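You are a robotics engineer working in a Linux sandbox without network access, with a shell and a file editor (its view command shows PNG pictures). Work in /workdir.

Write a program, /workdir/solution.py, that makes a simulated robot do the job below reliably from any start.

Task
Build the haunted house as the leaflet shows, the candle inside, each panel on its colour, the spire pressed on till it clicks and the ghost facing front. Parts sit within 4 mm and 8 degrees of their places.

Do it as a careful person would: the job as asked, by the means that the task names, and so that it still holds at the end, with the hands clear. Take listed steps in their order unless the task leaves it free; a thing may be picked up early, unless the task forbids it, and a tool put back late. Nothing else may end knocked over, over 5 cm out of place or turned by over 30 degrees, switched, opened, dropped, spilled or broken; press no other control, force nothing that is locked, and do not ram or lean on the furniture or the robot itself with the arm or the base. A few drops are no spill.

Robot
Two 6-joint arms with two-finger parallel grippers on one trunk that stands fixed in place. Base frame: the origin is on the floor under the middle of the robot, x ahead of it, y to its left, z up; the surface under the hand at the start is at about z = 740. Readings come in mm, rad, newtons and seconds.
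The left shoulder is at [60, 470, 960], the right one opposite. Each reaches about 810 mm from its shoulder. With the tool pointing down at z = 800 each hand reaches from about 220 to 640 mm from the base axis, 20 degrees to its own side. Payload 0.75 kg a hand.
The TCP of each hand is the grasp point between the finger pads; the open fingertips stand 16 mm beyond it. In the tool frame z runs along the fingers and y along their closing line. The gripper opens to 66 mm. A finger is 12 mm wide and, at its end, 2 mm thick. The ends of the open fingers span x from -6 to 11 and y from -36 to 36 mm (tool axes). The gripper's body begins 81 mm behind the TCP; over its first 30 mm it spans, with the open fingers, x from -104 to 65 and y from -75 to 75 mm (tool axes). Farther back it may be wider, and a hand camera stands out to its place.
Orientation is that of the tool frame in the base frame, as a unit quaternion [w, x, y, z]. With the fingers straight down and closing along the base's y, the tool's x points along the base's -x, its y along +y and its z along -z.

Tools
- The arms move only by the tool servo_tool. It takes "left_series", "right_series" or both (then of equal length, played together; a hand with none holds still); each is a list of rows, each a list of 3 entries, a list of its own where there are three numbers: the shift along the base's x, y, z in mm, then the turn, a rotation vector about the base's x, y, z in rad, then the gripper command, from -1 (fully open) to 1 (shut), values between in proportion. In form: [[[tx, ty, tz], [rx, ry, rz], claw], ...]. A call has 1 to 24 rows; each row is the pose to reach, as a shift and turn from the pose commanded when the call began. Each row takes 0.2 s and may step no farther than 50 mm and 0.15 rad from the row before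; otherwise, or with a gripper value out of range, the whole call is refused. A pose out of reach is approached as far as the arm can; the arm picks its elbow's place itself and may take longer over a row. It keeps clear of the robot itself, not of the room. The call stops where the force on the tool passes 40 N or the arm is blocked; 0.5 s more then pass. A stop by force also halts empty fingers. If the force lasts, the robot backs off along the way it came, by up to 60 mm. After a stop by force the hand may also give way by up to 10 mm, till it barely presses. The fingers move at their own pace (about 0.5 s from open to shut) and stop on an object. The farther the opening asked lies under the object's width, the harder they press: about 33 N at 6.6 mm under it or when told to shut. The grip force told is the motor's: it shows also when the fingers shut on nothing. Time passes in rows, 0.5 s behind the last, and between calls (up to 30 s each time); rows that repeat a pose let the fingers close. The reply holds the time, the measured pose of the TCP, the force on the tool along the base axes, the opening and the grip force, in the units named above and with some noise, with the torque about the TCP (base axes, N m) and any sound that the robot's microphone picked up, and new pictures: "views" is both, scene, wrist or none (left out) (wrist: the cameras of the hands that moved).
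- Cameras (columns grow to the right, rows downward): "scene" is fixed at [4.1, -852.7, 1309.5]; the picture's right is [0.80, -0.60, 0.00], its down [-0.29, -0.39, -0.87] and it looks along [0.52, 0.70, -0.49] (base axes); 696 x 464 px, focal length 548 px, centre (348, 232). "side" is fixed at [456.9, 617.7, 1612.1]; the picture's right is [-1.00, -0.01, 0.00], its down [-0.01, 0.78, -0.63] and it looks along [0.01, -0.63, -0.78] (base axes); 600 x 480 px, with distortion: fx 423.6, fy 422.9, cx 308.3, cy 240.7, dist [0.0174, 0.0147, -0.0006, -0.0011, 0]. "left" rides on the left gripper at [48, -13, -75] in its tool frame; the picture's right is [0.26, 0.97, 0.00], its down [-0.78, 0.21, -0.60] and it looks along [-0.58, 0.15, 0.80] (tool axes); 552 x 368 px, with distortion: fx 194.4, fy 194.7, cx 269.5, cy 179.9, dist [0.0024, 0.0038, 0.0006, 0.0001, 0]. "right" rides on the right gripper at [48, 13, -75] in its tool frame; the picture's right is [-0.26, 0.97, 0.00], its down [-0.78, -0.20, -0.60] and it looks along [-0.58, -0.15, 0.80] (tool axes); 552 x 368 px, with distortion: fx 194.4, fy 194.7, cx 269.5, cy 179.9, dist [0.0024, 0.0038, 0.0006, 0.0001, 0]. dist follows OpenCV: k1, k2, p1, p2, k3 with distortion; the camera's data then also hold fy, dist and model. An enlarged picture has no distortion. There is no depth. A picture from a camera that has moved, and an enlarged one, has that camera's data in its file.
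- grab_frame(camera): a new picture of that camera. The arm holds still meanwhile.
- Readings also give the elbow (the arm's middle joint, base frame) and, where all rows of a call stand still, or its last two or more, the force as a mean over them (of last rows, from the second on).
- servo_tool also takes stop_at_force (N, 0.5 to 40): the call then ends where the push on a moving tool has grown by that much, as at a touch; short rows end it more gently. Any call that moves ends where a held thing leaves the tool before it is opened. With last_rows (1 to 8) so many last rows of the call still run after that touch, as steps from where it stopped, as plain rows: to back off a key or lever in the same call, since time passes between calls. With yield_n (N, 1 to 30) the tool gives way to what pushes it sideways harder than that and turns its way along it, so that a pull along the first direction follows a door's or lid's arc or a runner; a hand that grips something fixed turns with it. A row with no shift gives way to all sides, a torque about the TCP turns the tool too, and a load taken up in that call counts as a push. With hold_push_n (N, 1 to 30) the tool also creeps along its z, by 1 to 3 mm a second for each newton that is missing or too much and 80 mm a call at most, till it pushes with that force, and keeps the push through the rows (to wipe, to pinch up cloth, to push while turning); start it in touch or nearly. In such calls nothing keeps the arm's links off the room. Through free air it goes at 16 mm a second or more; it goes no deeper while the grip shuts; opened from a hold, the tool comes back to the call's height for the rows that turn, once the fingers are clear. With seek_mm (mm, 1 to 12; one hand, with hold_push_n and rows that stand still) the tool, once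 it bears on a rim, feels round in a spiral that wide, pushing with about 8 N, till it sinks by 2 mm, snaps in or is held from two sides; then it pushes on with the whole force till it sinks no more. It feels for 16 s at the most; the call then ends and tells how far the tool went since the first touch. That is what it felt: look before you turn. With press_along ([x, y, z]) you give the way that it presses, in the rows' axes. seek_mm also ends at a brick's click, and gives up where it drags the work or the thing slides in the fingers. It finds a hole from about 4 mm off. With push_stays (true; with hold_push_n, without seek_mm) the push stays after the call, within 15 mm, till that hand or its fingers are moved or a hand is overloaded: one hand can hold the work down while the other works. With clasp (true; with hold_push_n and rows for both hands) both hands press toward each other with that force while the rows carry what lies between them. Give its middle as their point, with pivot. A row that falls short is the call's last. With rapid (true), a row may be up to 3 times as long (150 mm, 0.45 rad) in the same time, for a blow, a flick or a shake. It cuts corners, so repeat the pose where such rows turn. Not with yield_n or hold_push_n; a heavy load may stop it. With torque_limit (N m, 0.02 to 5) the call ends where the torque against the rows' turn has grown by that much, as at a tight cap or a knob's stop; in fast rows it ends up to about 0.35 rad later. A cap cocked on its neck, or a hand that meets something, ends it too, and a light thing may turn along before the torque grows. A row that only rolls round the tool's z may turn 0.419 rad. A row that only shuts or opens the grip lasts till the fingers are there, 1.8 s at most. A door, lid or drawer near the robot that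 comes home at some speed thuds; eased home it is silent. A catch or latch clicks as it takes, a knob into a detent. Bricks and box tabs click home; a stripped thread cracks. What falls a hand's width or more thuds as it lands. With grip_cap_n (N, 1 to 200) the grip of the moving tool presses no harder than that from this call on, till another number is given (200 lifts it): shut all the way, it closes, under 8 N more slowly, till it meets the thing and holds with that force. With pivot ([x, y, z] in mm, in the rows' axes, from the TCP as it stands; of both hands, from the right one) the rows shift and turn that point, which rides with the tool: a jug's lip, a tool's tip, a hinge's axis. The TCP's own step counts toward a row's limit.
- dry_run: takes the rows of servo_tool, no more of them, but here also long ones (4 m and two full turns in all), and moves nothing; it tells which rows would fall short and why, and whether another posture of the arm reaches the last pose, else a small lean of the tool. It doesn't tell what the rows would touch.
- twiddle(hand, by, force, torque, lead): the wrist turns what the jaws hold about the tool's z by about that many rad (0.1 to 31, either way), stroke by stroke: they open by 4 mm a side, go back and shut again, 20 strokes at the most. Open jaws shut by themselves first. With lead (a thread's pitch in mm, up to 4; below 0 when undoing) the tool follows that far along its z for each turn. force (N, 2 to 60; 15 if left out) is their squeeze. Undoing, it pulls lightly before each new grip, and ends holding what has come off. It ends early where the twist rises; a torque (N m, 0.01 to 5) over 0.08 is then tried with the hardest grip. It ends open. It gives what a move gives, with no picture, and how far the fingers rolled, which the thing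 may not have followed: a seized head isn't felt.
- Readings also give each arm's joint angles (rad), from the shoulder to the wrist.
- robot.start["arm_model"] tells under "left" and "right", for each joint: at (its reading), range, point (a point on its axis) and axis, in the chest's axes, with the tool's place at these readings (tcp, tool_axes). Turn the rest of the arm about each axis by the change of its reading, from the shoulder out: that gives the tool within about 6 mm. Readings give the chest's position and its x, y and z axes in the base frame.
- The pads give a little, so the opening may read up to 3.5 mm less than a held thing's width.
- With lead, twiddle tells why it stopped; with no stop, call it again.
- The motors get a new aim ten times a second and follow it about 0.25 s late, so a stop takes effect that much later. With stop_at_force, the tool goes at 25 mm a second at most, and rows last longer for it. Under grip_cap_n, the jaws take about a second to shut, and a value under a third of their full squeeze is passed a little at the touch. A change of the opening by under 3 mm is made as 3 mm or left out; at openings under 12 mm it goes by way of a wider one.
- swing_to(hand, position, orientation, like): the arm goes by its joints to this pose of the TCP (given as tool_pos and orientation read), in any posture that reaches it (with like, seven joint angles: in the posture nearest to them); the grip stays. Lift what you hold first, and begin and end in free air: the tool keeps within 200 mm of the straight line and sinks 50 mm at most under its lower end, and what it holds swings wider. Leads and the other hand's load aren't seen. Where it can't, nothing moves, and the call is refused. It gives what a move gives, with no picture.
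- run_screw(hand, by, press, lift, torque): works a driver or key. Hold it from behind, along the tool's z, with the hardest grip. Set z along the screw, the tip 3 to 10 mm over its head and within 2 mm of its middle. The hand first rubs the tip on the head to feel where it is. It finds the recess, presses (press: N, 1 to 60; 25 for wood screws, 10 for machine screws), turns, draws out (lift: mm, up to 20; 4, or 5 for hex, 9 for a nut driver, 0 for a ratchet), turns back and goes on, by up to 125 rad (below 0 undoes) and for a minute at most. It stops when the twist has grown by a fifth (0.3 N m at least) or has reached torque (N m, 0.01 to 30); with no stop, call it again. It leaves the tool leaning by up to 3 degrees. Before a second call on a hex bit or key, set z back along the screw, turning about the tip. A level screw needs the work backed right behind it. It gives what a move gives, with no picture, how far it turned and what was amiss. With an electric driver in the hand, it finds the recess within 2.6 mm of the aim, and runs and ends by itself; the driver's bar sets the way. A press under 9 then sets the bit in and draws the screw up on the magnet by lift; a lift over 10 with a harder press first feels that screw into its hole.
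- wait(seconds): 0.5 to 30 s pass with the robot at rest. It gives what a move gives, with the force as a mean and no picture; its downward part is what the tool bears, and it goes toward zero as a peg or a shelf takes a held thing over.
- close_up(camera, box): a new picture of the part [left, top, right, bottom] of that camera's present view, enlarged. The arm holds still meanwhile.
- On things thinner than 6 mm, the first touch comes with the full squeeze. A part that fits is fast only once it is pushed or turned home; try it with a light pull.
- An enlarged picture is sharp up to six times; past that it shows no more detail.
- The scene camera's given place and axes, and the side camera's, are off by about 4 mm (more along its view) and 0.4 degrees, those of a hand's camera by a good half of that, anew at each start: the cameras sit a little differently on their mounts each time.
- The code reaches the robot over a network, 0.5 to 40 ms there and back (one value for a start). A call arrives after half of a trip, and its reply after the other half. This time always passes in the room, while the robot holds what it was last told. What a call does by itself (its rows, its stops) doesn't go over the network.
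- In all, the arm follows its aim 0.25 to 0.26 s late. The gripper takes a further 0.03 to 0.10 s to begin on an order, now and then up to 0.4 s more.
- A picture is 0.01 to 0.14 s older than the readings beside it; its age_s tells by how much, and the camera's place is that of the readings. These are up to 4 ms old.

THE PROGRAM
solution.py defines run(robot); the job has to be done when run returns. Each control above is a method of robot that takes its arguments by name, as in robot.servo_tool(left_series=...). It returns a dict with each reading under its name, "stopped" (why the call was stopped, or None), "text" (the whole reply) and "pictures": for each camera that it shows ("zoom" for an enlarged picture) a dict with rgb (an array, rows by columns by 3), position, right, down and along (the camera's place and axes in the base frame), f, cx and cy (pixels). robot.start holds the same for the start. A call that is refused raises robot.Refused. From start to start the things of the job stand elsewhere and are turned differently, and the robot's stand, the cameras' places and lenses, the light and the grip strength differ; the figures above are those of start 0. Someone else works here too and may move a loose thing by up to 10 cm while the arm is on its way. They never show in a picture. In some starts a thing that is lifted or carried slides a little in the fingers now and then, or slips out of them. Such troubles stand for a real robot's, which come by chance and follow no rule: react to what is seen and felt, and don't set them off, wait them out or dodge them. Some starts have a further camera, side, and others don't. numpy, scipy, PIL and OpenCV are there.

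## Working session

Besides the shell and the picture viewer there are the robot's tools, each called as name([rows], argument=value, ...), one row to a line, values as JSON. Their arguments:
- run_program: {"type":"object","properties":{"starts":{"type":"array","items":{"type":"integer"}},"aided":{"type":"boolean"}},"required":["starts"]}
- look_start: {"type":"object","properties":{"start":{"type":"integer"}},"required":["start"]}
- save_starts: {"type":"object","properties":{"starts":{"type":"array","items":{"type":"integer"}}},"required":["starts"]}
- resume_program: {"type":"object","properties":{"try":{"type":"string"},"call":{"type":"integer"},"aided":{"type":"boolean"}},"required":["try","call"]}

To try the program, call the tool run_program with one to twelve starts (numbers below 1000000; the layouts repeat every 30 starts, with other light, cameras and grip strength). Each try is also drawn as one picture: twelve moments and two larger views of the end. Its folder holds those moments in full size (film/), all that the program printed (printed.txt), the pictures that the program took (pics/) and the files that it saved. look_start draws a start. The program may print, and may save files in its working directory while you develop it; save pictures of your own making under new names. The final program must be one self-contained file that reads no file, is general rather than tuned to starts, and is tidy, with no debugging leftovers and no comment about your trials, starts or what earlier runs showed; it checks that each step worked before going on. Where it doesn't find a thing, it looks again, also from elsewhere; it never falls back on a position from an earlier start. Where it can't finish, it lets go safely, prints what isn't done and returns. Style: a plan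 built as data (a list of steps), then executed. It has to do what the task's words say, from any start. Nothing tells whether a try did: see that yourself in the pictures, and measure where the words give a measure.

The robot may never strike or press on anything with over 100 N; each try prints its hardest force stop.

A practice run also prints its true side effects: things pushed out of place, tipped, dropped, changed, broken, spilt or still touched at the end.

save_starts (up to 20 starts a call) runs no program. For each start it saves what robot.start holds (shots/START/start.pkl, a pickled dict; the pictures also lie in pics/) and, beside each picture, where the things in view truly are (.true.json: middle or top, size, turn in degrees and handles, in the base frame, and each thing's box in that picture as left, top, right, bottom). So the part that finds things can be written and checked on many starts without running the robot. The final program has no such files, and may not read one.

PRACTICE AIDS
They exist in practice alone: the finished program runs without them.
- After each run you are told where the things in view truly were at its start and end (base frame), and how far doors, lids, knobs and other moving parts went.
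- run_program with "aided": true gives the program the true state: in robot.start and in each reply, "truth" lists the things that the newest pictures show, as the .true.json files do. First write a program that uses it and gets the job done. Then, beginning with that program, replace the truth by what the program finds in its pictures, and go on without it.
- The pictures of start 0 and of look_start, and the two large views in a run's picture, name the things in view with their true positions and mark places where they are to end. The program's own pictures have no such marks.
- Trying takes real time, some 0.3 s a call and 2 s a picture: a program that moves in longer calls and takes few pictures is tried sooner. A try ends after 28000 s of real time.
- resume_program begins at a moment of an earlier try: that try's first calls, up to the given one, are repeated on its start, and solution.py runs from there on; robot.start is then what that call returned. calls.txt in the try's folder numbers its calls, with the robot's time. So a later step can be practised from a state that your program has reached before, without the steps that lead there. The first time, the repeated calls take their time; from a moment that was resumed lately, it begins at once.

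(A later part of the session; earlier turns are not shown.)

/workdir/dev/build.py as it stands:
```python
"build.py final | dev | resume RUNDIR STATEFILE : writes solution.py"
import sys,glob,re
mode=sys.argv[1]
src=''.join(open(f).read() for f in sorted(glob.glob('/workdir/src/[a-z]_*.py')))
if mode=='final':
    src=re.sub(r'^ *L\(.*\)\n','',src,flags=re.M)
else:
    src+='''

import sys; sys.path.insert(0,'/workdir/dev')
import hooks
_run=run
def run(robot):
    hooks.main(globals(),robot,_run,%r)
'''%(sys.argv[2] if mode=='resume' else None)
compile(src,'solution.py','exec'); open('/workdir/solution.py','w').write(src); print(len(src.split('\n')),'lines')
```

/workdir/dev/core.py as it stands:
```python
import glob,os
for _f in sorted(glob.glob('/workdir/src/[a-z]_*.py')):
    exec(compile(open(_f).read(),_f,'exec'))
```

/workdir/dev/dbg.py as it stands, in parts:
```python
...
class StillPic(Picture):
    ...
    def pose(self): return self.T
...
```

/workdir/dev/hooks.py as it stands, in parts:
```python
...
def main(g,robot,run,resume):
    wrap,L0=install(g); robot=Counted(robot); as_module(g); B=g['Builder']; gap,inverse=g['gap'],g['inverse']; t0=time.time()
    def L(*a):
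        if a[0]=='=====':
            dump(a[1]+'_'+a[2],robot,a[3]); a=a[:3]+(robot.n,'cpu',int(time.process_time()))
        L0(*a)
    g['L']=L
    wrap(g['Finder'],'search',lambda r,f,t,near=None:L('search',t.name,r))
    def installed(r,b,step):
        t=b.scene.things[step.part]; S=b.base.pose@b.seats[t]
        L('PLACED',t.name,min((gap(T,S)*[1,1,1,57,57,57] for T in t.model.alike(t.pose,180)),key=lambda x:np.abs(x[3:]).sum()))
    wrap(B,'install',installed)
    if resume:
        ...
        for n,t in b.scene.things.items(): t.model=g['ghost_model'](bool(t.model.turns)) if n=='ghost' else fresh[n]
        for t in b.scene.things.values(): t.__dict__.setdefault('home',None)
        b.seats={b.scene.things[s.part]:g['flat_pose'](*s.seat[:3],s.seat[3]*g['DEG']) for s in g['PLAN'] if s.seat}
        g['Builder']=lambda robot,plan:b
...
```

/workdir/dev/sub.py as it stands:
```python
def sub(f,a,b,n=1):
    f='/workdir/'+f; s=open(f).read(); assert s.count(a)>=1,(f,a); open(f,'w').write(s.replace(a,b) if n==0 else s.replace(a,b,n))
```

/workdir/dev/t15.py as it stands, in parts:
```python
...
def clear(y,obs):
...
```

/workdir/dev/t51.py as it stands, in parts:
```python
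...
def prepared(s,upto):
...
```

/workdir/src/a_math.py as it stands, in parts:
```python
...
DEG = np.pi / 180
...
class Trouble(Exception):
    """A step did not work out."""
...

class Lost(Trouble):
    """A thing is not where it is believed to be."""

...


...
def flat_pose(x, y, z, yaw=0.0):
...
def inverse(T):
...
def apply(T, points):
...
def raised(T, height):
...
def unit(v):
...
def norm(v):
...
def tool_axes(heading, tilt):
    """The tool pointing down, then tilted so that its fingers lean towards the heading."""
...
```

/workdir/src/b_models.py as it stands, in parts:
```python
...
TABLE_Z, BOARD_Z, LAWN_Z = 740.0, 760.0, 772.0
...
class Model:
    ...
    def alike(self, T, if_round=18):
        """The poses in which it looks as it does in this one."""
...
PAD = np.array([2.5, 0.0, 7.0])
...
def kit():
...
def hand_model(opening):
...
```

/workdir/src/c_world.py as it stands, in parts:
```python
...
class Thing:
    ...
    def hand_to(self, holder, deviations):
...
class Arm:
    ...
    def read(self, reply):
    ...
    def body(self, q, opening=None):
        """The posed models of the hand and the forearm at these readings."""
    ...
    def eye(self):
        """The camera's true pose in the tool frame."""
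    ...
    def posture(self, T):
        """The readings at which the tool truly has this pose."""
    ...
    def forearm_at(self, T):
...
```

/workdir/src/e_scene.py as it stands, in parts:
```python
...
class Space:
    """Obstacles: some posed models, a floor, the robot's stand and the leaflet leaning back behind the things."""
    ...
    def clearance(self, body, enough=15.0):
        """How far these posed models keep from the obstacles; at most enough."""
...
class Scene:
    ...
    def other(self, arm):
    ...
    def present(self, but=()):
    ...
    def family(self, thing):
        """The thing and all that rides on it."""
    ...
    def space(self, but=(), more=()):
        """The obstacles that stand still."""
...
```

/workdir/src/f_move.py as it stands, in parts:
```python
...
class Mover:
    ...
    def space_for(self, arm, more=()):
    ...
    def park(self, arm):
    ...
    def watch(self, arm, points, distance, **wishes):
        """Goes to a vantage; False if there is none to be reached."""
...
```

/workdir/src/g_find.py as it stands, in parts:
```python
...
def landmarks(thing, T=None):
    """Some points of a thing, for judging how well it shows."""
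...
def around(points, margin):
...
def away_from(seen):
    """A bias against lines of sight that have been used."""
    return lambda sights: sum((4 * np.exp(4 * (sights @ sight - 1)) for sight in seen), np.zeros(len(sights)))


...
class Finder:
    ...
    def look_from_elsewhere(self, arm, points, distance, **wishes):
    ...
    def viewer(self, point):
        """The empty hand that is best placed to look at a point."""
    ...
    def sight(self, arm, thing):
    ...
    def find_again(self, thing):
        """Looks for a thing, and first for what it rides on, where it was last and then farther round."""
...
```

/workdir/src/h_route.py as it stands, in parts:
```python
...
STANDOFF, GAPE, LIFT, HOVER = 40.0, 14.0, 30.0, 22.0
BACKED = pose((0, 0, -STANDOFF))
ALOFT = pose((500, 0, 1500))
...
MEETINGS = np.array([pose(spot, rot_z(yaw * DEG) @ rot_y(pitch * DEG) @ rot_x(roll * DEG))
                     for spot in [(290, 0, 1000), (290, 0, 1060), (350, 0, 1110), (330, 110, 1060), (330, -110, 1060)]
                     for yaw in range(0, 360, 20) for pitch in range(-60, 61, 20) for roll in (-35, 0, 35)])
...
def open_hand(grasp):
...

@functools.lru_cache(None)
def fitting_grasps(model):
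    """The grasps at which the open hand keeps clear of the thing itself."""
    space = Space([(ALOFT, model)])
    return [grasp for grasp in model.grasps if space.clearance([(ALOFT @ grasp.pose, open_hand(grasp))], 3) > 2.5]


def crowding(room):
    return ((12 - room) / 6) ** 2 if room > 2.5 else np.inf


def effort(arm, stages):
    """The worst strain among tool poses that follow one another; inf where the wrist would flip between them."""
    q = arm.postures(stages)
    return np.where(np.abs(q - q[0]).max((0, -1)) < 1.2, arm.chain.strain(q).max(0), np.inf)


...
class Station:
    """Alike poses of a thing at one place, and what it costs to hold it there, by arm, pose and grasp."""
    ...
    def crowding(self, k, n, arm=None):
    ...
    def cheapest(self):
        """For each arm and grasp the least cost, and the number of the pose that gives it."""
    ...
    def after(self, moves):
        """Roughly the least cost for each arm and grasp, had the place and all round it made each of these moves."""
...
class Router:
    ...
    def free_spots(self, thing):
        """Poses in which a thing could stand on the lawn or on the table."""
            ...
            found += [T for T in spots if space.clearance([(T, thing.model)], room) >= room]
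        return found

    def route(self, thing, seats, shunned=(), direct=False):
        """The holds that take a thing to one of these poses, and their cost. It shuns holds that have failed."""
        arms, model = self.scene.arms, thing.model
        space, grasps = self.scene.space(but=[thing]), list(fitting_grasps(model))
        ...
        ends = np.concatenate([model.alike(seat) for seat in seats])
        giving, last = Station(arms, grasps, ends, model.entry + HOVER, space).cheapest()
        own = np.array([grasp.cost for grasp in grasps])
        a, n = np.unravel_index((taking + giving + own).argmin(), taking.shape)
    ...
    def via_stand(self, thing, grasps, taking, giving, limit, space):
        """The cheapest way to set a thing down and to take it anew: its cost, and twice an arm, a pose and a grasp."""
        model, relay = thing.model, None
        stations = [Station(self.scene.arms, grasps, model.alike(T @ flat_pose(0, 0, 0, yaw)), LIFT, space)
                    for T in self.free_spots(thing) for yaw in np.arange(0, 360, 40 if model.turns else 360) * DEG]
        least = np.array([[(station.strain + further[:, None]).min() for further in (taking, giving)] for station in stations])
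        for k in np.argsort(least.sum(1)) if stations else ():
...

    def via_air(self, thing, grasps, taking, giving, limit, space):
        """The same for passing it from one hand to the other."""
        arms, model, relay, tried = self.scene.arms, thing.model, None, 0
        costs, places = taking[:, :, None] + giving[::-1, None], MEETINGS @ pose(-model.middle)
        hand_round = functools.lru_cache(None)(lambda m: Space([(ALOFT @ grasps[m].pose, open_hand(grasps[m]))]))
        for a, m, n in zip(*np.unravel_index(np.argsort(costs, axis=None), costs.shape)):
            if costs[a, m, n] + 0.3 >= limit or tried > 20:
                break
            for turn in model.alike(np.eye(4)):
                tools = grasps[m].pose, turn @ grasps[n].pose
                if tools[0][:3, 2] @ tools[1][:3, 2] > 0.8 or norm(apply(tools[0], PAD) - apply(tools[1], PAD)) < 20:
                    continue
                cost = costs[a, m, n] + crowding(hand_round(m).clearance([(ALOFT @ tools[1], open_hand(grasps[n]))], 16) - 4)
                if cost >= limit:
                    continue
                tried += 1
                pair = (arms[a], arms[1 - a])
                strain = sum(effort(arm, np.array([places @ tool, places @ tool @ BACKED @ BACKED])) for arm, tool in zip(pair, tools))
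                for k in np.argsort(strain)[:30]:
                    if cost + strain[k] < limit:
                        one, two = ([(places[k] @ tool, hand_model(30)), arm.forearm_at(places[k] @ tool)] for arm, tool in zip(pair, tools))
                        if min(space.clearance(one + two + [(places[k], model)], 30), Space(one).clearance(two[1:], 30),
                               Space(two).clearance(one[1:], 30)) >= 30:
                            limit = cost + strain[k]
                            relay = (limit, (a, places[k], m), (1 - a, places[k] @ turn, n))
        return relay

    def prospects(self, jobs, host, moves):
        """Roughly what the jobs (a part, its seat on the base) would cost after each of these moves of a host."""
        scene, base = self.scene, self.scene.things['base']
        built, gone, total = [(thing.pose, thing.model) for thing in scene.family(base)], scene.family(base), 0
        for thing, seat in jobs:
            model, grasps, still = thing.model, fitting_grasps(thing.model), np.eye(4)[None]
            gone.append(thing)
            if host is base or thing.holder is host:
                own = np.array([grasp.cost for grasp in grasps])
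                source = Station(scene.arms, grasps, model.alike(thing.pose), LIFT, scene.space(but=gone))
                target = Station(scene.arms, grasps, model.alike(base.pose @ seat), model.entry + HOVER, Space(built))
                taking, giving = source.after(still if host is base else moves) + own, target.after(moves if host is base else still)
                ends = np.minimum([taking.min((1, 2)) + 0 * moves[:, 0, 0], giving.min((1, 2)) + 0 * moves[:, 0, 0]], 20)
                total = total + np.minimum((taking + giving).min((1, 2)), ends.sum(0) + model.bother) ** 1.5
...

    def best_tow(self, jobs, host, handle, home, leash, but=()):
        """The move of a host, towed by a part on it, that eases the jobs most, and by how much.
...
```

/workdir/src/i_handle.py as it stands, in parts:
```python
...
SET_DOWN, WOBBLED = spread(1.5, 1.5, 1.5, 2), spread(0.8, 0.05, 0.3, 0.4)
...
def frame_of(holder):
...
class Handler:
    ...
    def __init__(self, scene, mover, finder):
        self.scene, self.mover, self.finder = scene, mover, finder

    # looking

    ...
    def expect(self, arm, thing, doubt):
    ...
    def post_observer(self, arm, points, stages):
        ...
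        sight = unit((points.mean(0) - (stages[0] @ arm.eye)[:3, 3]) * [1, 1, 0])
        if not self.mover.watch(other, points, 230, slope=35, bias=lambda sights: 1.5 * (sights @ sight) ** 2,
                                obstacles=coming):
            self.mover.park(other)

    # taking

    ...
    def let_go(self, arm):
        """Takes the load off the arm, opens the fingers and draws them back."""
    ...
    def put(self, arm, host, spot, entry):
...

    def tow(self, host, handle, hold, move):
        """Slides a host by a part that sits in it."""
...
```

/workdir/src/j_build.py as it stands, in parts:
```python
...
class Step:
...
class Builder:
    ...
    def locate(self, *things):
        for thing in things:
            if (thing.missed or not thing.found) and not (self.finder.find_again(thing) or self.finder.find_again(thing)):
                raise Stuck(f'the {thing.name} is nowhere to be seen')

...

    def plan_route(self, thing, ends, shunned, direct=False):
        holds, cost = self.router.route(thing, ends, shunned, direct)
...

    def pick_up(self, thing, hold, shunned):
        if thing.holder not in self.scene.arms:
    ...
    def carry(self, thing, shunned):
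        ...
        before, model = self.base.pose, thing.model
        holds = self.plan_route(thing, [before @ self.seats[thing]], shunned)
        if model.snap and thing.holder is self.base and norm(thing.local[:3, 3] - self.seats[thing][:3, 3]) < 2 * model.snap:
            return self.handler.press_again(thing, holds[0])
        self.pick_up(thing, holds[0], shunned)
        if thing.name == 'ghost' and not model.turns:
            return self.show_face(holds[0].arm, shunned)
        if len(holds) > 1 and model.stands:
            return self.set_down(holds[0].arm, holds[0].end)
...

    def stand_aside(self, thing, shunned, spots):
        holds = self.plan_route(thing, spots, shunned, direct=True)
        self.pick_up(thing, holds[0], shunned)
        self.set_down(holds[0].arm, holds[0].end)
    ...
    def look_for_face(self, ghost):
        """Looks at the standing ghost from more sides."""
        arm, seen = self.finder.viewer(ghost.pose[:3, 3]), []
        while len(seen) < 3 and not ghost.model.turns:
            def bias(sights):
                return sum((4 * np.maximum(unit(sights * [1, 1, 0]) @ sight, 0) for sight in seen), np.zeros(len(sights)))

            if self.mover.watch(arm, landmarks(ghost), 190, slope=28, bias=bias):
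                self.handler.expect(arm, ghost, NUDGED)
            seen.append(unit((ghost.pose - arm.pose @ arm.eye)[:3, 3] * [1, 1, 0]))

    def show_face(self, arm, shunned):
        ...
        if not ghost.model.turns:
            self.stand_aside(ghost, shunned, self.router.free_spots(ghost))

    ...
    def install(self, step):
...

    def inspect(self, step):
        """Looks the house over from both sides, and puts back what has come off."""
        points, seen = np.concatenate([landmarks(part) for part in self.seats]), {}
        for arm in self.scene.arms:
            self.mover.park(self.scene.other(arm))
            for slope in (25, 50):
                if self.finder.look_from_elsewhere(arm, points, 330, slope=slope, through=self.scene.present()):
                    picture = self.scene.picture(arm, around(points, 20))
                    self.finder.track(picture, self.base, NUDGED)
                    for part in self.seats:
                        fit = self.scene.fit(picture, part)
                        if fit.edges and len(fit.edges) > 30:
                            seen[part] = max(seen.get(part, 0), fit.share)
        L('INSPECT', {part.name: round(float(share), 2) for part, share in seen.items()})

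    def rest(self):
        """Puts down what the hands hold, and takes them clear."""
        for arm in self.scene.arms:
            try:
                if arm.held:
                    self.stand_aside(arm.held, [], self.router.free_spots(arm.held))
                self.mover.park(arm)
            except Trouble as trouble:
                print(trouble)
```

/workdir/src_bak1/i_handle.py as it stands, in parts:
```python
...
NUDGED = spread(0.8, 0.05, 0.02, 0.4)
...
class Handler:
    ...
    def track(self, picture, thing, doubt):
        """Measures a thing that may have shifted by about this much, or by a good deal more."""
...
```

```bash
cd /workdir/dev && cat > t52.py <<'E'
from t51 import *
sc,ro,t,seat=prepared(17,'tree'); m=t.model; g=fitting_grasps(m); sp=sc.space(but=[t]); arms=sc.arms
tk=Station(sc.arms,g,m.alike(t.pose),LIFT,sp).cheapest()[0]; gv=Station(sc.arms,g,m.alike(seat),m.entry+HOVER,sp).cheapest()[0]
n=gv[1].argmin(); places=MEETINGS@pose(-m.middle)
for k in np.flatnonzero(np.isfinite(tk[0])):
  for turn in m.alike(np.eye(4)):
    tools=g[k].pose,turn@g[n].pose
    room=Space([(ALOFT@tools[0],open_hand(g[k]))]).clearance([(ALOFT@tools[1],open_hand(g[n]))],16)
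    if room>0:
        strain=sum(effort(arm,np.array([places@tool,places@tool@BACKED@BACKED])) for arm,tool in zip(arms,tools))
        print(apply(tools[0],PAD).round(),tools[0][:3,2].round(2),tools[1][:3,2].round(2),'take %.1f room %.1f strain %.1f'%(tk[0,k],room,strain.min()))
print([(apply(x.pose,PAD).round().tolist(),x.pose[:3,2].round(2).tolist(),round(c,1)) for x,c in zip(g,tk[0]) if abs(x.pose[0,2])>.7])
E
python t52.py
```

```text
[ 0.  0. 30.] [ 0.87  0.   -0.5 ] [-0.17  0.   -0.98] take 0.7 room 1.3 strain 0.0
[([0.0, 0.0, 52.0], [-0.94, 0.0, -0.34], np.float64(inf)), ([0.0, 0.0, 52.0], [-0.87, 0.0, -0.5], np.float64(1.0)), ([0.0, 0.0, 52.0], [-0.77, 0.0, -0.64], np.float64(0.1)), ([0.0, 0.0, 52.0], [0.77, 0.0, -0.64], np.float64(0.2)), ([0.0, 0.0, 52.0], [0.87, 0.0, -0.5], np.float64(0.3)), ([0.0, 0.0, 52.0], [0.94, 0.0, -0.34], np.float64(0.3)), ([0.0, 0.0, 75.0], [-0.94, 0.0, -0.34], np.float64(1.0)), ([0.0, 0.0, 75.0], [-0.87, 0.0, -0.5], np.float64(0.2)), ([0.0, 0.0, 75.0], [-0.77, 0.0, -0.64], np.float64(0.1)), ([0.0, 0.0, 75.0], [0.77, 0.0, -0.64], np.float64(0.2)), ([0.0, 0.0, 75.0], [0.87, 0.0, -0.5], np.float64(0.3)), ([0.0, 0.0, 75.0], [0.94, 0.0, -0.34], np.float64(0.3)), ([-11.0, 0.0, 84.0], [-0.94, 0.0, -0.34], np.float64(0.2)), ([-11.0, 0.0, 84.0], [-0.87, 0.0, -0.5], np.float64(0.2)), ([-11.0, 0.0, 84.0], [-0.77, 0.0, -0.64], np.float64(0.1)), ([-11.0, 0.0, 84.0], [0.77, 0.0, -0.64], np.float64(0.2)), ([-11.0, 0.0, 84.0], [0.87, 0.0, -0.5], np.float64(0.3)), ([-11.0, 0.0, 84.0], [0.94, 0.0, -0.34], np.float64(0.3)), ([11.0, 0.0, 84.0], [-0.94, 0.0, -0.34], np.float64(0.2)), ([11.0, 0.0, 84.0], [-0.87, 0.0, -0.5], np.float64(0.2)), ([11.0, 0.0, 84.0], [-0.77, 0.0, -0.64], np.float64(0.1)), ([11.0, 0.0, 84.0], [0.77, 0.0, -0.64], np.float64(0.2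)), ([11.0, 0.0, 84.0], [0.87, 0.0, -0.5], np.float64(0.3)), ([11.0, 0.0, 84.0], [0.94, 0.0, -0.34], np.float64(0.3)), ([0.0, 0.0, 30.0], [-0.87, 0.0, -0.5], np.float64(inf)), ([0.0, 0.0, 30.0], [-0.77, 0.0, -0.64], np.float64(0.5)), ([0.0, 0.0, 30.0], [0.77, 0.0, -0.64], np.float64(0.2)), ([0.0, 0.0, 30.0], [0.87, 0.0, -0.5], np.float64(0.7)), ([0.0, 0.0, 30.0], [0.94, 0.0, -0.34], np.float64(inf))]
```

```bash
cd /workdir/dev && grep -h "route ghost\|route pumpkin" ../runs/02[23]*/log.txt | grep -v inf | sort | uniq | head -20; python - <<'E'
from sub import sub
s=open('/workdir/src/h_route.py').read()
a=s.index("    def via_air("); b=s.index("    def best_tow(")
new='''    def via_air(self, thing, grasps, taking, giving, limit, space):
        """The same for passing it from one hand to the other."""
        arms, model, relay = self.scene.arms, thing.model, None
        sharing, places = np.array([beside(model, grasp) for grasp in grasps]), MEETINGS @ pose(-model.middle)
        costs = taking[:, :, None, None] + sharing + giving[::-1, None, None, :sharing.shape[2]]
        for a, m, j, n in zip(*np.unravel_index(np.argsort(costs, axis=None)[:24], costs.shape)):
            cost, turn = costs[a, m, j, n], model.alike(np.eye(4))[j]
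            if cost + 0.3 >= limit:
                break
            holds = (arms[a], grasps[m].pose), (arms[1 - a], turn @ grasps[n].pose)
            strain = sum(effort(arm, np.array([places @ tool, places @ tool @ BACKED @ BACKED])) for arm, tool in holds)
            for k in np.argsort(strain)[:30]:
                if cost + strain[k] < limit:
                    one, two = ([(places[k] @ tool, hand_model(30)), arm.forearm_at(places[k] @ tool)] for arm, tool in holds)
                    if min(space.clearance(one + two + [(places[k], model)], 30), Space(one).clearance(two[1:], 30),
                           Space(two).clearance(one[1:], 30)) >= 30:
                        limit = cost + strain[k]
                        relay = (limit, (a, places[k], m), (1 - a, places[k] @ turn, n))
        return relay

    def prospects(self, jobs, host, moves):
        """Roughly what the jobs (a part, its seat on the base) would cost after each of these moves of a host."""
        scene, base = self.scene, self.scene.things['base']
        built, gone, total = [(thing.pose, thing.model) for thing in scene.family(base)], scene.family(base), 0
        for thing, seat in jobs:
            model, grasps, still = thing.model, fitting_grasps(thing.model), np.eye(4)[None]
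            gone.append(thing)
            if host is base or thing.holder is host:
                source = Station(scene.arms, grasps, model.alike(thing.pose), LIFT, scene.space(but=gone))
                target = Station(scene.arms, grasps, model.alike(base.pose @ seat), model.entry + HOVER, Space(built))
                taking = np.minimum(source.after(still if host is base else moves) + [grasp.cost for grasp in grasps], 20)
                giving = np.minimum(target.after(moves if host is base else still), 20)
                relay = taking.min((1, 2)) + giving.min((1, 2))
                if not model.stands:
                    sharing = np.array([beside(model, grasp).min(0) for grasp in grasps])
                    relay = ((taking[..., None] + sharing).min(2) + giving[:, ::-1]).min((1, 2))
                total = total + np.minimum((taking + giving).min((1, 2)), relay + model.bother) ** 1.5
            built.append((base.pose @ seat, model))
        return total

'''
s=s[:a]+new+s[b:]
s=s.replace('''def effort(arm, stages):''','''@functools.lru_cache(None)
def beside(model, first):
    """What it costs a second hand to hold a thing beside the first, by the thing's turn between them and its grasp."""
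    space = Space([(ALOFT @ first.pose, open_hand(first))])

    def cost(tool, grasp):
        if tool[:3, 2] @ first.pose[:3, 2] > 0.5 or norm(apply(tool, PAD) - apply(first.pose, PAD)) < 20:
            return np.inf
        return crowding(space.clearance([(ALOFT @ tool, open_hand(grasp))], 16) - 4)

    return np.array([[cost(turn @ grasp.pose, grasp) for grasp in fitting_grasps(model)] for turn in model.alike(np.eye(4))])


def effort(arm, stages):''')
open('/workdir/src/h_route.py','w').write(s)
sub('src/h_route.py',"""        return found

    def route(self, thing, seats, shunned=(), direct=False):
        \"\"\"The holds that take a thing to one of these poses, and their cost. It shuns holds that have failed.\"\"\"
""","""        return [T @ flat_pose(0, 0, 0, yaw * DEG) for T in found for yaw in range(0, 360, 40 if thing.model.turns else 360)]

    def route(self, thing, seats, shunned=(), direct=False, towards=None):
        \"\"\"The holds that take a thing to one of these poses, best one towards a point, and their cost.

        It shuns holds that have been tried.
        \"\"\"
""")
sub('src/h_route.py',"""        giving, last = Station(arms, grasps, ends, model.entry + HOVER, space).cheapest()
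""","""        target = Station(arms, grasps, ends, model.entry + HOVER, space)
        if towards is not None:
            target.strain += np.linalg.norm(ends[:, None, :3, 3] - towards, axis=-1) / 60
        giving, last = target.cheapest()
""")
sub('src/h_route.py',"""        model, relay = thing.model, None
        stations = [Station(self.scene.arms, grasps, model.alike(T @ flat_pose(0, 0, 0, yaw)), LIFT, space)
                    for T in self.free_spots(thing) for yaw in np.arange(0, 360, 40 if model.turns else 360) * DEG]
""","""        relay, stations = None, [Station(self.scene.arms, grasps, thing.model.alike(T), LIFT, space) for T in self.free_spots(thing)]
""")
E
cat > t53.py <<'E'
from core import *
import time
K=kit()
for n in ('post 1','yellow panel','tree','fence 1','roof'):
    m=K[n]; t0=time.time(); g=fitting_grasps(m); S=np.array([beside(m,x) for x in g]); 
    dots=[ (g[i].pose[:3,2]@(m.alike(np.eye(4))[j]@g[k].pose)[:3,2]) for i,j,k in zip(*np.nonzero(np.isfinite(S)))]
    print(n,S.shape,np.isfinite(S).sum(),'%.1fs'%(time.time()-t0),max(dots,default=0))
E
python t53.py;  python t24.py 17 1 10 26
```

```text
  81 route pumpkin 3.0 ['right']
 159 route ghost 0.4 ['right']
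 303 route pumpkin 1.4 ['left']
 312 route pumpkin 1.4 ['left']
 366 route pumpkin 1.4 ['right']
 461 route pumpkin 1.4 ['right']
1252 route pumpkin 2.6 ['right']
1281 route pumpkin 3.3 ['right']
1323 route pumpkin 2.8 ['right']
1327 route pumpkin 7.6 ['right', 'left']
1356 route pumpkin 2.3 ['left']
1366 route pumpkin 1.2 ['right']
1373 route ghost 7.7 ['right', 'left']
1387 route pumpkin 2.9 ['left']
1388 route pumpkin 1.2 ['right']
1408 route ghost 7.8 ['right', 'left']
1410 route pumpkin 1.2 ['right']
1411 route pumpkin 0.9 ['left']
1420 route pumpkin 3.5 ['left']
1424 route pumpkin 0.9 ['left']
post 1 (36, 4, 36) 37 0.1s 0.49999999999999956
yellow panel (72, 2, 72) 840 0.4s 0.4999999999999999
tree (67, 2, 67) 378 0.5s 0.49999999999999956
fence 1 (45, 2, 45) 264 0.2s 0.4999999999999999
roof (15, 4, 15) 0 0.0s 0
17 c2.8 fr248 (-58,15,-3) (0,0,0) min233 t8  grl:lr9.8 tre:linf t=1
 1 c2.6 fr285 (0,0,0) (-35,7,12) min298 t10  yel:lr9.8 ght:linf tre:lr5.1 fe1:lr4.9 t=2
10 c4.2 fr306 (-114,58,-8) (-28,14,12) min225 t9  yel:l4.6 grl:l3.9 tre:linf fe1:l3.7 t=1
26 c2.6 fr295 (-128,-29,8) (-35,21,16) min216 t9  orl:l4.1 ght:rr7.3 fe1:lr6.5 fe2:lr11.6 t=1
```

```bash
cd /workdir/dev && sed -i 's/first.pose\[:3, 2\] > 0.5/first.pose[:3, 2] > 0.8/' ../src/h_route.py && python t53.py && python t24.py 17 10 && python t51.py 17 tree && python t51.py 10 tree
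```

```text
post 1 (36, 4, 36) 37 0.2s 0.49999999999999956
yellow panel (72, 2, 72) 963 0.7s 0.7660444431189785
tree (67, 2, 67) 390 0.8s 0.6427876096865396
fence 1 (45, 2, 45) 301 0.4s 0.7660444431189783
roof (15, 4, 15) 0 0.0s 0
17 c2.8 fr248 (-99,-72,-8) (0,0,0) min196 t11  grl:lr9.7 orl:lr9.8 tre:lr9.2 t=1
10 c4.2 fr306 (-114,58,-8) (-28,14,12) min225 t11  yel:l4.6 grl:l3.9 tre:lr10.4 fe1:l3.7 t=1
[599. 249. 760.] [479. -80. 772.] -161 [364. -77. 772.]
take [[((10, 0, 91), 30, 0.1), ((0, 0, 59), 20, 0.1), ((-1, 0, 82), 30, 0.1), ((-12, 0, 91), 30, 0.1), ((-1, 0, 59), 30, 0.1), ((6, 0, 34), -40, 0.1), ((6, 0, 57), -30, 0.1), ((17, 0, 89), -30, 0.1), ((6, 0, 56), -40, 0.1), ((6, 0, 80), -30, 0.1), ((17, 0, 88), -40, 0.1), ((6, 0, 79), -40, 0.1)], []]
give [[], [((12, 0, 91), 10, 0.6), ((2, 0, 82), 0, 1.5), ((-8, 0, 91), 0, 2.0), ((14, 0, 91), 0, 3.7)]]
[668. 235. 760.] [484. -72. 772.] 166 [389.  -7. 772.]
take [[((18, 0, 85), -60, 0.2), ((18, 0, 84), -70, 0.2), ((7, 0, 76), -60, 0.2), ((-16, 0, 90), 60, 0.3), ((-4, 0, 84), -70, 0.3), ((-5, 0, 81), 60, 0.3), ((-4, 0, 85), -60, 0.3), ((18, 0, 87), -50, 0.3), ((-17, 0, 89), 70, 0.3), ((-5, 0, 58), 60, 0.3), ((-6, 0, 80), 70, 0.3), ((-15, 0, 90), 50, 0.3)], []]
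give [[], [((12, 0, 91), 10, 1.3), ((2, 0, 82), 0, 2.6), ((-8, 0, 91), 0, 3.2)]]
```

```bash
cd /workdir/dev && python - <<'E'
from sub import sub
s=open('/workdir/src/j_build.py').read()
a=s.index("    def plan_route("); b=s.index("    def pick_up(")
s=s[:a]+'''    def plan_route(self, thing, ends, shunned, **wishes):
        holds, cost = self.router.route(thing, ends, shunned, **wishes)
        L('route', thing.name, round(cost, 1), [(hold.arm.side, hold.end[:3, 3].round()) for hold in holds])
        if not np.isfinite(cost):
            raise NoWay(f'there is no way to move the {thing.name}')
        return holds

'''+s[b:]
s=s.replace('''        holds = self.plan_route(thing, [before @ self.seats[thing]], shunned)
''','''        try:
            holds = self.plan_route(thing, [before @ self.seats[thing]], shunned)
        except NoWay:
            if not model.stands:
                raise
            return self.stand_aside(thing, shunned, towards=(before @ self.seats[thing])[:3, 3])
''')
s=s.replace('''    def stand_aside(self, thing, shunned, spots):
        holds = self.plan_route(thing, spots, shunned, direct=True)
''','''    def stand_aside(self, thing, shunned, spots=None, towards=None):
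        """Stands a thing on one of these spots, or else on a free one where it has not been."""
        been = [thing.pose] + [hold.start for hold in shunned]
        spots = spots or [T for T in self.router.free_spots(thing) if all(norm((T - other)[:3, 3]) > 35 for other in been)]
        holds = self.plan_route(thing, spots, shunned, direct=True, towards=towards)
''')
s=s.replace("self.stand_aside(ghost, shunned, self.router.free_spots(ghost))","self.stand_aside(ghost, shunned, towards=self.base.pose[:3, 3])")
a=s.index("    def inspect(")
s=s[:a]+'''    def inspect(self, step):
        """Looks the house over from both sides, and puts back what is not in its place."""
        points, shares = np.concatenate([landmarks(part) for part in self.seats]), {}
        for arm in self.scene.arms:
            self.mover.park(self.scene.other(arm))
            for slope in (25, 50):
                if self.finder.look_from_elsewhere(arm, points, 330, slope=slope, through=self.scene.present()):
                    picture = self.scene.picture(arm, around(points, 20))
                    self.finder.track(picture, self.base, NUDGED)
                    for part in self.seats:
                        fit = self.scene.fit(picture, part)
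                        if fit.edges and len(fit.edges) > 40:
                            shares[part] = max(shares.get(part, 0), fit.share)
        L('INSPECT', {part.name: round(float(share), 2) for part, share in shares.items()})
        for part in self.seats:
            part.missed = shares.get(part, 1) < 0.5
            self.install(Step('install', part.name))

    def put_away(self, arm):
        """Takes the held thing back to where it came from, or else lays it on the table."""
        thing = arm.held
        host, spot = thing.home
        try:
            hold = self.plan_route(thing, [frame_of(host) @ spot], [], direct=True)[0]
            self.handler.put(arm, host, inverse(frame_of(host)) @ hold.end, 0 if host is None else min(thing.model.entry, 14))
        except Trouble:
            if arm.held:
                self.handler.lay_down(arm)

    def rest(self):
        """Puts down what the hands hold, and takes them clear."""
        for arm, action in itertools.product(self.scene.arms, (self.put_away, self.mover.park)):
            try:
                if arm.held or action != self.put_away:
                    action(arm)
            except (Trouble, self.scene.robot.Refused) as trouble:
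                print(trouble)
'''
open('/workdir/src/j_build.py','w').write(s)
sub('src/a_math.py','''class Lost(Trouble):''','''class NoWay(Trouble):
    """No hand can take a thing to where it is wanted."""


class Lost(Trouble):''')
sub('src/i_handle.py','''    def tow(self, host, handle, hold, move):''','''    def lay_down(self, arm):
        """Lets go of the held thing just above a free part of the table."""
        thing, space = arm.held, self.mover.space_for(arm)
        others = Space([(other.pose, other.model) for other in self.scene.present([thing])], 0)
        for x, y, tilt in itertools.product(range(int(self.scene.front) + 60, 560, 40), range(150, 560, 40), (0, 0.6)):
            tool = pose((x, arm.flank * y, 0), tool_axes(0, tilt))
            tool = raised(tool, TABLE_Z + 3 - apply(tool @ thing.local, thing.model.corners)[:, 2].min())
            q = arm.posture(tool)
            if (np.isfinite(arm.chain.strain(q)) and others.clearance([(tool @ thing.local, thing.model)], 40) >= 40
                    and space.clearance(arm.body(q), 5) >= 5 and self.mover.go(arm, q)):
                thing.hand_to(None, SET_DOWN)
                thing.missed = True
                return self.let_go(arm)
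        raise Trouble(f'there is no room to put the {thing.name} down')

    def tow(self, host, handle, hold, move):''')
E
grep -n "locate(self.base, thing)" -B4 -A10 ../src/j_build.py
```

```text
136-    def install(self, step):
137-        thing, shunned = self.scene.things[step.part], []
138-
139-        def attempt():
140:            self.locate(self.base, thing)
141-            if thing.name == 'ghost' and thing.holder not in self.scene.arms:
142-                self.look_for_face(thing)
143-            if not self.seated(thing):
144-                self.carry(thing, shunned)
145-            return self.seated(thing)
146-
147-        self.persist(attempt, f'the {thing.name} is not in its place')
148-
149-    def slide(self, step):
150-        """Slides a board to where the hands reach better, if that is worth it; the pumpkin makes room."""
```

```bash
cd /workdir/dev && grep -h "grip " ../runs/023_start{3,11}/log.txt | awk '{print $3}' | tr '\n' ' '; python - <<'E'
from sub import sub
sub('src/i_handle.py',"""        self.scene, self.mover, self.finder = scene, mover, finder
""","""        self.scene, self.mover, self.finder = scene, mover, finder
        self.vantages = {thing: [] for thing in scene.things.values()}
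""")
sub('src/i_handle.py',"""        if not self.mover.watch(other, points, 230, slope=35, bias=lambda sights: 1.5 * (sights @ sight) ** 2,
                                obstacles=coming):
            self.mover.park(other)
""","""        if not self.mover.watch(other, points, 230, slope=35, bias=lambda sights: 1.5 * (sights @ sight) ** 2,
                                obstacles=coming, unlike=self.vantages[arm.held]):
            self.mover.park(other)
        self.vantages[arm.held].append(other.q)
""")
sub('src/j_build.py',"""            if (thing.missed or not thing.found) and not (self.finder.find_again(thing) or self.finder.find_again(thing)):
""","""            thing.missed &= thing.holder not in self.scene.arms
            if (thing.missed or not thing.found) and not (self.finder.find_again(thing) or self.finder.find_again(thing)):
""")
sub('src/j_build.py',"""        arm, seen = self.finder.viewer(ghost.pose[:3, 3]), []
        while len(seen) < 3 and not ghost.model.turns:
            def bias(sights):
                return sum((4 * np.maximum(unit(sights * [1, 1, 0]) @ sight, 0) for sight in seen), np.zeros(len(sights)))

            if self.mover.watch(arm, landmarks(ghost), 190, slope=28, bias=bias):
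                self.handler.expect(arm, ghost, NUDGED)
            seen.append(unit((ghost.pose - arm.pose @ arm.eye)[:3, 3] * [1, 1, 0]))
""","""        arm, seen = self.finder.viewer(ghost.pose[:3, 3]), []
        while len(seen) < 3 and not ghost.model.turns:
            if self.mover.watch(arm, landmarks(ghost), 190, slope=28, bias=away_from(seen)):
                self.handler.expect(arm, ghost, NUDGED)
            seen.append(self.finder.sight(arm, ghost))
""")
sub('src/g_find.py',"4 * np.exp(4 * (sights @ sight - 1))","4 * np.exp(2 * (sights @ sight - 1))")
sub('dev/hooks.py',"        for t in b.scene.things.values(): t.__dict__.setdefault('home',None)\n","        b.handler.vantages={t:[] for t in b.scene.things.values()}\n")
E
python build.py dev
```

```text
35.9 35.9 19.1 19.1 19.1 19.1 2.8 2.8 2.8 2.8 2.8 15.1 31.1 21.5 38.3 26.8 5.0 5.0 5.0 5.0 36.0 36.0 19.2 19.2 19.2 19.2 2.9 2.9 2.9 2.9 15.1 31.2 21.4 37.4 26.4 5.0 5.3 5.3 5.0 5.0 2502 lines
```

run_program(starts=[61,64,65,77,80,86])

```text
start 61: the program ran to its end; ended at 859 s after 519 calls; force stops 0; side effects: house door on the floor; picture: runs/024_start61/film.png
truly, at the start (base frame, mm): haunted house base middle [413.0, -73.0, 761.0], turned 88.0 degrees; battery candle middle [456.0, 117.0, 767.0], turned -112.0 degrees; corner post middle [627.0, -316.0, 810.0], turned -101.0 degrees; corner post middle [616.0, -373.0, 810.0], turned -101.0 degrees; corner post middle [605.0, -429.0, 810.0], turned -101.0 degrees; corner post middle [594.0, -486.0, 810.0], turned -101.0 degrees; door panel middle [627.0, 276.0, 795.0], turned -89.0 degrees; bat panel middle [531.0, 275.0, 795.0], turned -89.0 degrees; cat panel middle [675.0, 277.0, 795.0], turned -89.0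 degrees; web panel middle [579.0, 276.0, 795.0], turned -89.0 degrees; ceiling plate middle [391.0, 416.0, 784.0], turned -93.0 degrees; house roof middle [380.0, -444.0, 775.0], turned -110.0 degrees; bare tree middle [679.0, 153.0, 811.0], turned -89.0 degrees; little ghost middle [523.0, -555.0, 754.0], turned 172.0 degrees; picket fence middle [535.0, 151.0, 773.0], turned -89.0 degrees; picket fence middle [607.0, 152.0, 773.0], turned -89.0 degrees
truly, at the end (base frame, mm): haunted house base middle [413.0, -73.0, 761.0], turned 88.0 degrees; battery candle middle [373.0, -72.0, 785.0], turned -75.0 degrees; corner post middle [422.0, -123.0, 822.0], turned -2.0 degrees; corner post middle [425.0, -23.0, 822.0], turned 0.0 degrees; corner post middle [322.0, -121.0, 822.0], turned -2.0 degrees; corner post middle [325.0, -20.0, 822.0], turned -1.0 degrees; door panel middle [124.0, 246.0, 28.0], turned 166.0 degrees; bat panel middle [497.0, 270.0, 795.0], turned -85.0 degrees; cat panel middle [373.0, -122.0, 821.0], turned 179.0 degrees; web panel middle [324.0, -71.0, 821.0], turned -92.0 degrees; ceiling plate middle [391.0, 416.0, 784.0], turned -93.0 degrees; house roof middle [380.0, -444.0, 775.0], turned -110.0 degrees; bare tree middle [656.0, 158.0, 811.0], turned -85.0 degrees; little ghost middle [523.0, -555.0, 754.0], turned 172.0 degrees; picket fence middle [512.0, 147.0, 773.0], turned -85.0 degrees; picket fence middle [584.0, 153.0, 773.0], turned -85.0 degrees
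the yellow panel does not go in; trying again
the left arm cannot follow its line; trying again
there is no way to move the orange panel; trying again
there is no way to move the orange panel; trying again
there is no way to move the orange panel; trying again
there is no way to move the orange panel; trying again
there is no way to move the orange panel; trying again
there is no way to move the orange panel; trying again
Stopped: the orange panel is not in its place. Not done: install orange panel, install purple panel, install ceiling, install roof, install spire, install pumpkin, install ghost, install tree, install fence 1, install fence 2, inspect base
time 1193 cpu 63

start 64: the program ran to its end; ended at 1000 s after 637 calls; force stops 0; side effects: none; picture: runs/024_start64/film.png
truly, at the start (base frame, mm): haunted house base middle [459.0, -9.0, 761.0], turned 84.0 degrees; battery candle middle [333.0, 218.0, 767.0], turned 50.0 degrees; corner post middle [632.0, -273.0, 810.0], turned -98.0 degrees; corner post middle [624.0, -330.0, 810.0], turned -98.0 degrees; corner post middle [615.0, -387.0, 810.0], turned -98.0 degrees; corner post middle [607.0, -445.0, 810.0], turned -98.0 degrees; door panel middle [573.0, 397.0, 795.0], turned -101.0 degrees; bat panel middle [479.0, 416.0, 795.0], turned -101.0 degrees; cat panel middle [621.0, 388.0, 795.0], turned -101.0 degrees; web panel middle [526.0, 406.0, 795.0], turned -101.0 degrees; ceiling plate middle [330.0, 358.0, 784.0], turned -103.0 degrees; house roof middle [408.0, -344.0, 775.0], turned -173.0 degrees; bare tree middle [599.0, 266.0, 811.0], turned -101.0 degrees; little ghost middle [513.0, -510.0, 754.0], turned -8.0 degrees; picket fence middle [458.0, 294.0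, 773.0], turned -101.0 degrees; picket fence middle [528.0, 280.0, 773.0], turned -101.0 degrees
truly, at the end (base frame, mm): haunted house base middle [373.0, 46.0, 761.0], turned 80.0 degrees; battery candle middle [333.0, 55.0, 785.0], turned 143.0 degrees; corner post middle [375.0, -5.0, 822.0], turned -10.0 degrees; corner post middle [392.0, 94.0, 822.0], turned -9.0 degrees; corner post middle [276.0, 13.0, 822.0], turned -10.0 degrees; corner post middle [294.0, 112.0, 822.0], turned -10.0 degrees; door panel middle [384.0, 45.0, 821.0], turned -100.0 degrees; bat panel middle [343.0, 102.0, 821.0], turned 170.0 degrees; cat panel middle [326.0, 4.0, 821.0], turned 170.0 degrees; web panel middle [285.0, 63.0, 821.0], turned 80.0 degrees; ceiling plate middle [334.0, 54.0, 916.0], turned 170.0 degrees; house roof middle [334.0, 54.0, 913.0], turned 170.0 degrees; bare tree middle [599.0, 266.0, 811.0], turned -101.0 degrees; little ghost middle [513.0, -510.0, 754.0], turned -8.0 degrees; picket fence middle [458.0, 294.0, 773.0], turned -101.0 degrees; picket fence middle [528.0, 280.0, 773.0], turned -101.0 degrees
the pumpkin is not where it was; trying again
there is no way to move the pumpkin; trying again
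there is no way to move the pumpkin; trying again
there is no way to move the pumpkin; trying again
there is no way to move the pumpkin; trying again
there is no way to move the pumpkin; trying again
Stopped: the pumpkin is not in its place. Not done: install pumpkin, install ghost, install tree, install fence 1, install fence 2, inspect base
time 1461 cpu 79

start 65: the program ran to its end; ended at 1334 s after 823 calls; force stops 0; side effects: none; picture: runs/024_start65/film.png
truly, at the start (base frame, mm): haunted house base middle [529.0, 35.0, 761.0], turned -104.0 degrees; battery candle middle [383.0, 261.0, 767.0], turned 61.0 degrees; corner post middle [620.0, -178.0, 810.0], turned -90.0 degrees; corner post middle [620.0, -236.0, 810.0], turned -90.0 degrees; corner post middle [620.0, -294.0, 810.0], turned -90.0 degrees; corner post middle [620.0, -352.0, 810.0], turned -90.0 degrees; door panel middle [591.0, 423.0, 795.0], turned -82.0 degrees; bat panel middle [496.0, 409.0, 795.0], turned -82.0 degrees; cat panel middle [638.0, 430.0, 795.0], turned -82.0 degrees; web panel middle [543.0, 416.0, 795.0], turned -82.0 degrees; ceiling plate middle [357.0, 403.0, 784.0], turned 178.0 degrees; house roof middle [401.0, -374.0, 775.0], turned -138.0 degrees; bare tree middle [659.0, 308.0, 811.0], turned -82.0 degrees; little ghost middle [578.0, -439.0, 773.0], turned 37.0 degrees; picket fence middle [516.0, 287.0, 773.0], turned -82.0 degrees; picket fence middle [587.0, 297.0, 773.0], turned -82.0 degrees
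truly, at the end (base frame, mm): haunted house base middle [412.0, 78.0, 761.0], turned -103.0 degrees; battery candle middle [450.0, 69.0, 785.0], turned 169.0 degrees; corner post middle [414.0, 129.0, 822.0], turned -13.0 degrees; corner post middle [391.0, 31.0, 822.0], turned -14.0 degrees; corner post middle [512.0, 106.0, 822.0], turned -13.0 degrees; corner post middle [489.0, 8.0, 822.0], turned -103.0 degrees; door panel middle [403.0, 80.0, 821.0], turned -103.0 degrees; bat panel middle [440.0, 19.0, 821.0], turned -13.0 degrees; cat panel middle [463.0, 117.0, 821.0], turned -13.0 degrees; web panel middle [501.0, 57.0, 821.0], turned -103.0 degrees; ceiling plate middle [452.0, 69.0, 916.0], turned 77.0 degrees; house roof middle [452.0, 69.0, 913.0], turned -13.0 degrees; bare tree middle [476.0, 174.0, 823.0], turned -103.0 degrees; little ghost middle [364.0, -19.0, 792.0], turned -103.0 degrees; picket fence middle [340.0, 183.0, 785.0], turned 76.0 degrees; picket fence middle [300.0, 17.0, 785.0], turned -103.0 degrees
the left arm finds no free way; trying again
the left arm finds no free way; trying again
The haunted house is built.
time 1832 cpu 88

start 77: the program ran to its end; ended at 1486 s after 932 calls; force stops 0; side effects: none; picture: runs/024_start77/film.png
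truly, at the start (base frame, mm): haunted house base middle [464.0, -4.0, 761.0], turned -153.0 degrees; battery candle middle [317.0, 240.0, 767.0], turned -154.0 degrees; corner post middle [520.0, -225.0, 810.0], turned -93.0 degrees; corner post middle [517.0, -283.0, 810.0], turned -93.0 degrees; corner post middle [514.0, -341.0, 810.0], turned -93.0 degrees; corner post middle [512.0, -399.0, 810.0], turned -93.0 degrees; door panel middle [546.0, 373.0, 795.0], turned -89.0 degrees; bat panel middle [450.0, 370.0, 795.0], turned -89.0 degrees; cat panel middle [594.0, 374.0, 795.0], turned -89.0 degrees; web panel middle [498.0, 371.0, 795.0], turned -89.0 degrees; ceiling plate middle [339.0, 362.0, 784.0], turned 82.0 degrees; house roof middle [323.0, -398.0, 775.0], turned -1.0 degrees; bare tree middle [599.0, 250.0, 811.0], turned -89.0 degrees; little ghost middle [619.0, -441.0, 773.0], turned 55.0 degrees; picket fence middle [455.0, 247.0, 773.0], turned -89.0 degrees; picket fence middle [527.0, 248.0, 773.0], turned -89.0 degrees
truly, at the end (base frame, mm): haunted house base middle [355.0, -50.0, 761.0], turned -163.0 degrees; battery candle middle [367.0, -87.0, 785.0], turned 65.0 degrees; corner post middle [400.0, -26.0, 822.0], turned -72.0 degrees; corner post middle [304.0, -54.0, 822.0], turned -73.0 degrees; corner post middle [429.0, -121.0, 822.0], turned -75.0 degrees; corner post middle [333.0, -150.0, 822.0], turned -73.0 degrees; door panel middle [352.0, -40.0, 821.0], turned -164.0 degrees; bat panel middle [319.0, -103.0, 821.0], turned -73.0 degrees; cat panel middle [415.0, -74.0, 821.0], turned -73.0 degrees; web panel middle [381.0, -136.0, 821.0], turned -163.0 degrees; ceiling plate middle [367.0, -89.0, 916.0], turned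 107.0 degrees; house roof middle [366.0, -89.0, 913.0], turned -73.0 degrees; bare tree middle [470.0, -57.0, 823.0], turned -163.0 degrees; little ghost middle [246.0, -56.0, 792.0], turned -164.0 degrees; picket fence middle [409.0, 66.0, 785.0], turned 17.0 degrees; picket fence middle [247.0, 17.0, 785.0], turned -163.0 degrees
the green panel is not where it was; trying again
The haunted house is built.
time 2187 cpu 88

start 80: the program ran to its end; ended at 1528 s after 962 calls; force stops 0; side effects: none; picture: runs/024_start80/film.png
truly, at the start (base frame, mm): haunted house base middle [419.0, -81.0, 761.0], turned 176.0 degrees; battery candle middle [359.0, 164.0, 767.0], turned -87.0 degrees; corner post middle [548.0, -294.0, 810.0], turned -85.0 degrees; corner post middle [553.0, -351.0, 810.0], turned -85.0 degrees; corner post middle [559.0, -409.0, 810.0], turned -85.0 degrees; corner post middle [564.0, -467.0, 810.0], turned -85.0 degrees; door panel middle [513.0, 250.0, 795.0], turned -89.0 degrees; bat panel middle [417.0, 249.0, 795.0], turned -89.0 degrees; cat panel middle [561.0, 250.0, 795.0], turned -89.0 degrees; web panel middle [465.0, 249.0, 795.0], turned -89.0 degrees; ceiling plate middle [297.0, 382.0, 784.0], turned 159.0 degrees; house roof middle [348.0, -386.0, 775.0], turned -1.0 degrees; bare tree middle [564.0, 126.0, 811.0], turned -89.0 degrees; little ghost middle [591.0, -541.0, 773.0], turned 179.0 degrees; picket fence middle [420.0, 125.0, 773.0], turned -89.0 degrees; picket fence middle [492.0, 126.0, 773.0], turned -89.0 degrees
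truly, at the end (base frame, mm): haunted house base middle [351.0, -57.0, 761.0], turned 171.0 degrees; battery candle middle [345.0, -96.0, 785.0], turned -146.0 degrees; corner post middle [402.0, -54.0, 822.0], turned -8.0 degrees; corner post middle [303.0, -39.0, 822.0], turned -8.0 degrees; corner post middle [387.0, -153.0, 822.0], turned -9.0 degrees; corner post middle [288.0, -138.0, 822.0], turned -9.0 degrees; door panel middle [353.0, -47.0, 821.0], turned -9.0 degrees; bat panel middle [296.0, -89.0, 821.0], turned 81.0 degrees; cat panel middle [394.0, -104.0, 821.0], turned -99.0 degrees; web panel middle [338.0, -146.0, 821.0], turned 171.0 degrees; ceiling plate middle [345.0, -96.0, 916.0], turned 171.0 degrees; house roof middle [346.0, -96.0, 913.0], turned 81.0 degrees; bare tree middle [452.0, -113.0, 823.0], turned -9.0 degrees; little ghost middle [250.0, -16.0, 792.0], turned 170.0 degrees; picket fence middle [450.0, 24.0, 785.0], turned -9.0 degrees; picket fence middle [281.0, 50.0, 785.0], turned -9.0 degrees
the fingers do not get round the yellow panel; trying again
the fingers do not get round the purple panel; trying again
the ghost is not where it was; trying again
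The haunted house is built.
time 2225 cpu 88

start 86: the program ran to its end; ended at 1307 s after 804 calls; force stops 0; side effects: none; picture: runs/024_start86/film.png
truly, at the start (base frame, mm): haunted house base middle [504.0, -2.0, 761.0], turned 2.0 degrees; battery candle middle [414.0, 221.0, 767.0], turned 159.0 degrees; corner post middle [646.0, -202.0, 810.0], turned -101.0 degrees; corner post middle [635.0, -259.0, 810.0], turned -101.0 degrees; corner post middle [624.0, -315.0, 810.0], turned -101.0 degrees; corner post middle [613.0, -372.0, 810.0], turned -101.0 degrees; door panel middle [620.0, 329.0, 795.0], turned -92.0 degrees; bat panel middle [524.0, 333.0, 795.0], turned -92.0 degrees; cat panel middle [668.0, 327.0, 795.0], turned -92.0 degrees; web panel middle [572.0, 331.0, 795.0], turned -92.0 degrees; ceiling plate middle [384.0, 468.0, 784.0], turned -160.0 degrees; house roof middle [396.0, -354.0, 775.0], turned 30.0 degrees; bare tree middle [666.0, 203.0, 811.0], turned -92.0 degrees; little ghost middle [521.0, -435.0, 754.0], turned 168.0 degrees; picket fence middle [522.0, 209.0, 773.0], turned -92.0 degrees; picket fence middle [594.0, 206.0, 773.0], turned -92.0 degrees
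truly, at the end (base frame, mm): haunted house base middle [395.0, -26.0, 761.0], turned 11.0 degrees; battery candle middle [388.0, 12.0, 785.0], turned -136.0 degrees; corner post middle [348.0, -45.0, 822.0], turned 11.0 degrees; corner post middle [446.0, -27.0, 822.0], turned -79.0 degrees; corner post middle [329.0, 53.0, 822.0], turned 11.0 degrees; corner post middle [427.0, 72.0, 822.0], turned -79.0 degrees; door panel middle [397.0, -36.0, 821.0], turned 11.0 degrees; bat panel middle [437.0, 23.0, 821.0], turned -79.0 degrees; cat panel middle [339.0, 4.0, 821.0], turned -79.0 degrees; web panel middle [378.0, 62.0, 821.0], turned 11.0 degrees; ceiling plate middle [388.0, 13.0, 916.0], turned 11.0 degrees; house roof middle [389.0, 14.0, 913.0], turned 11.0 degrees; bare tree middle [282.0, -7.0, 823.0], turned 10.0 degrees; little ghost middle [504.0, -31.0, 792.0], turned 11.0 degrees; picket fence middle [329.0, -135.0, 785.0], turned -169.0 degrees; picket fence middle [496.0, -104.0, 785.0], turned 11.0 degrees
The haunted house is built.
time 1805 cpu 78
```

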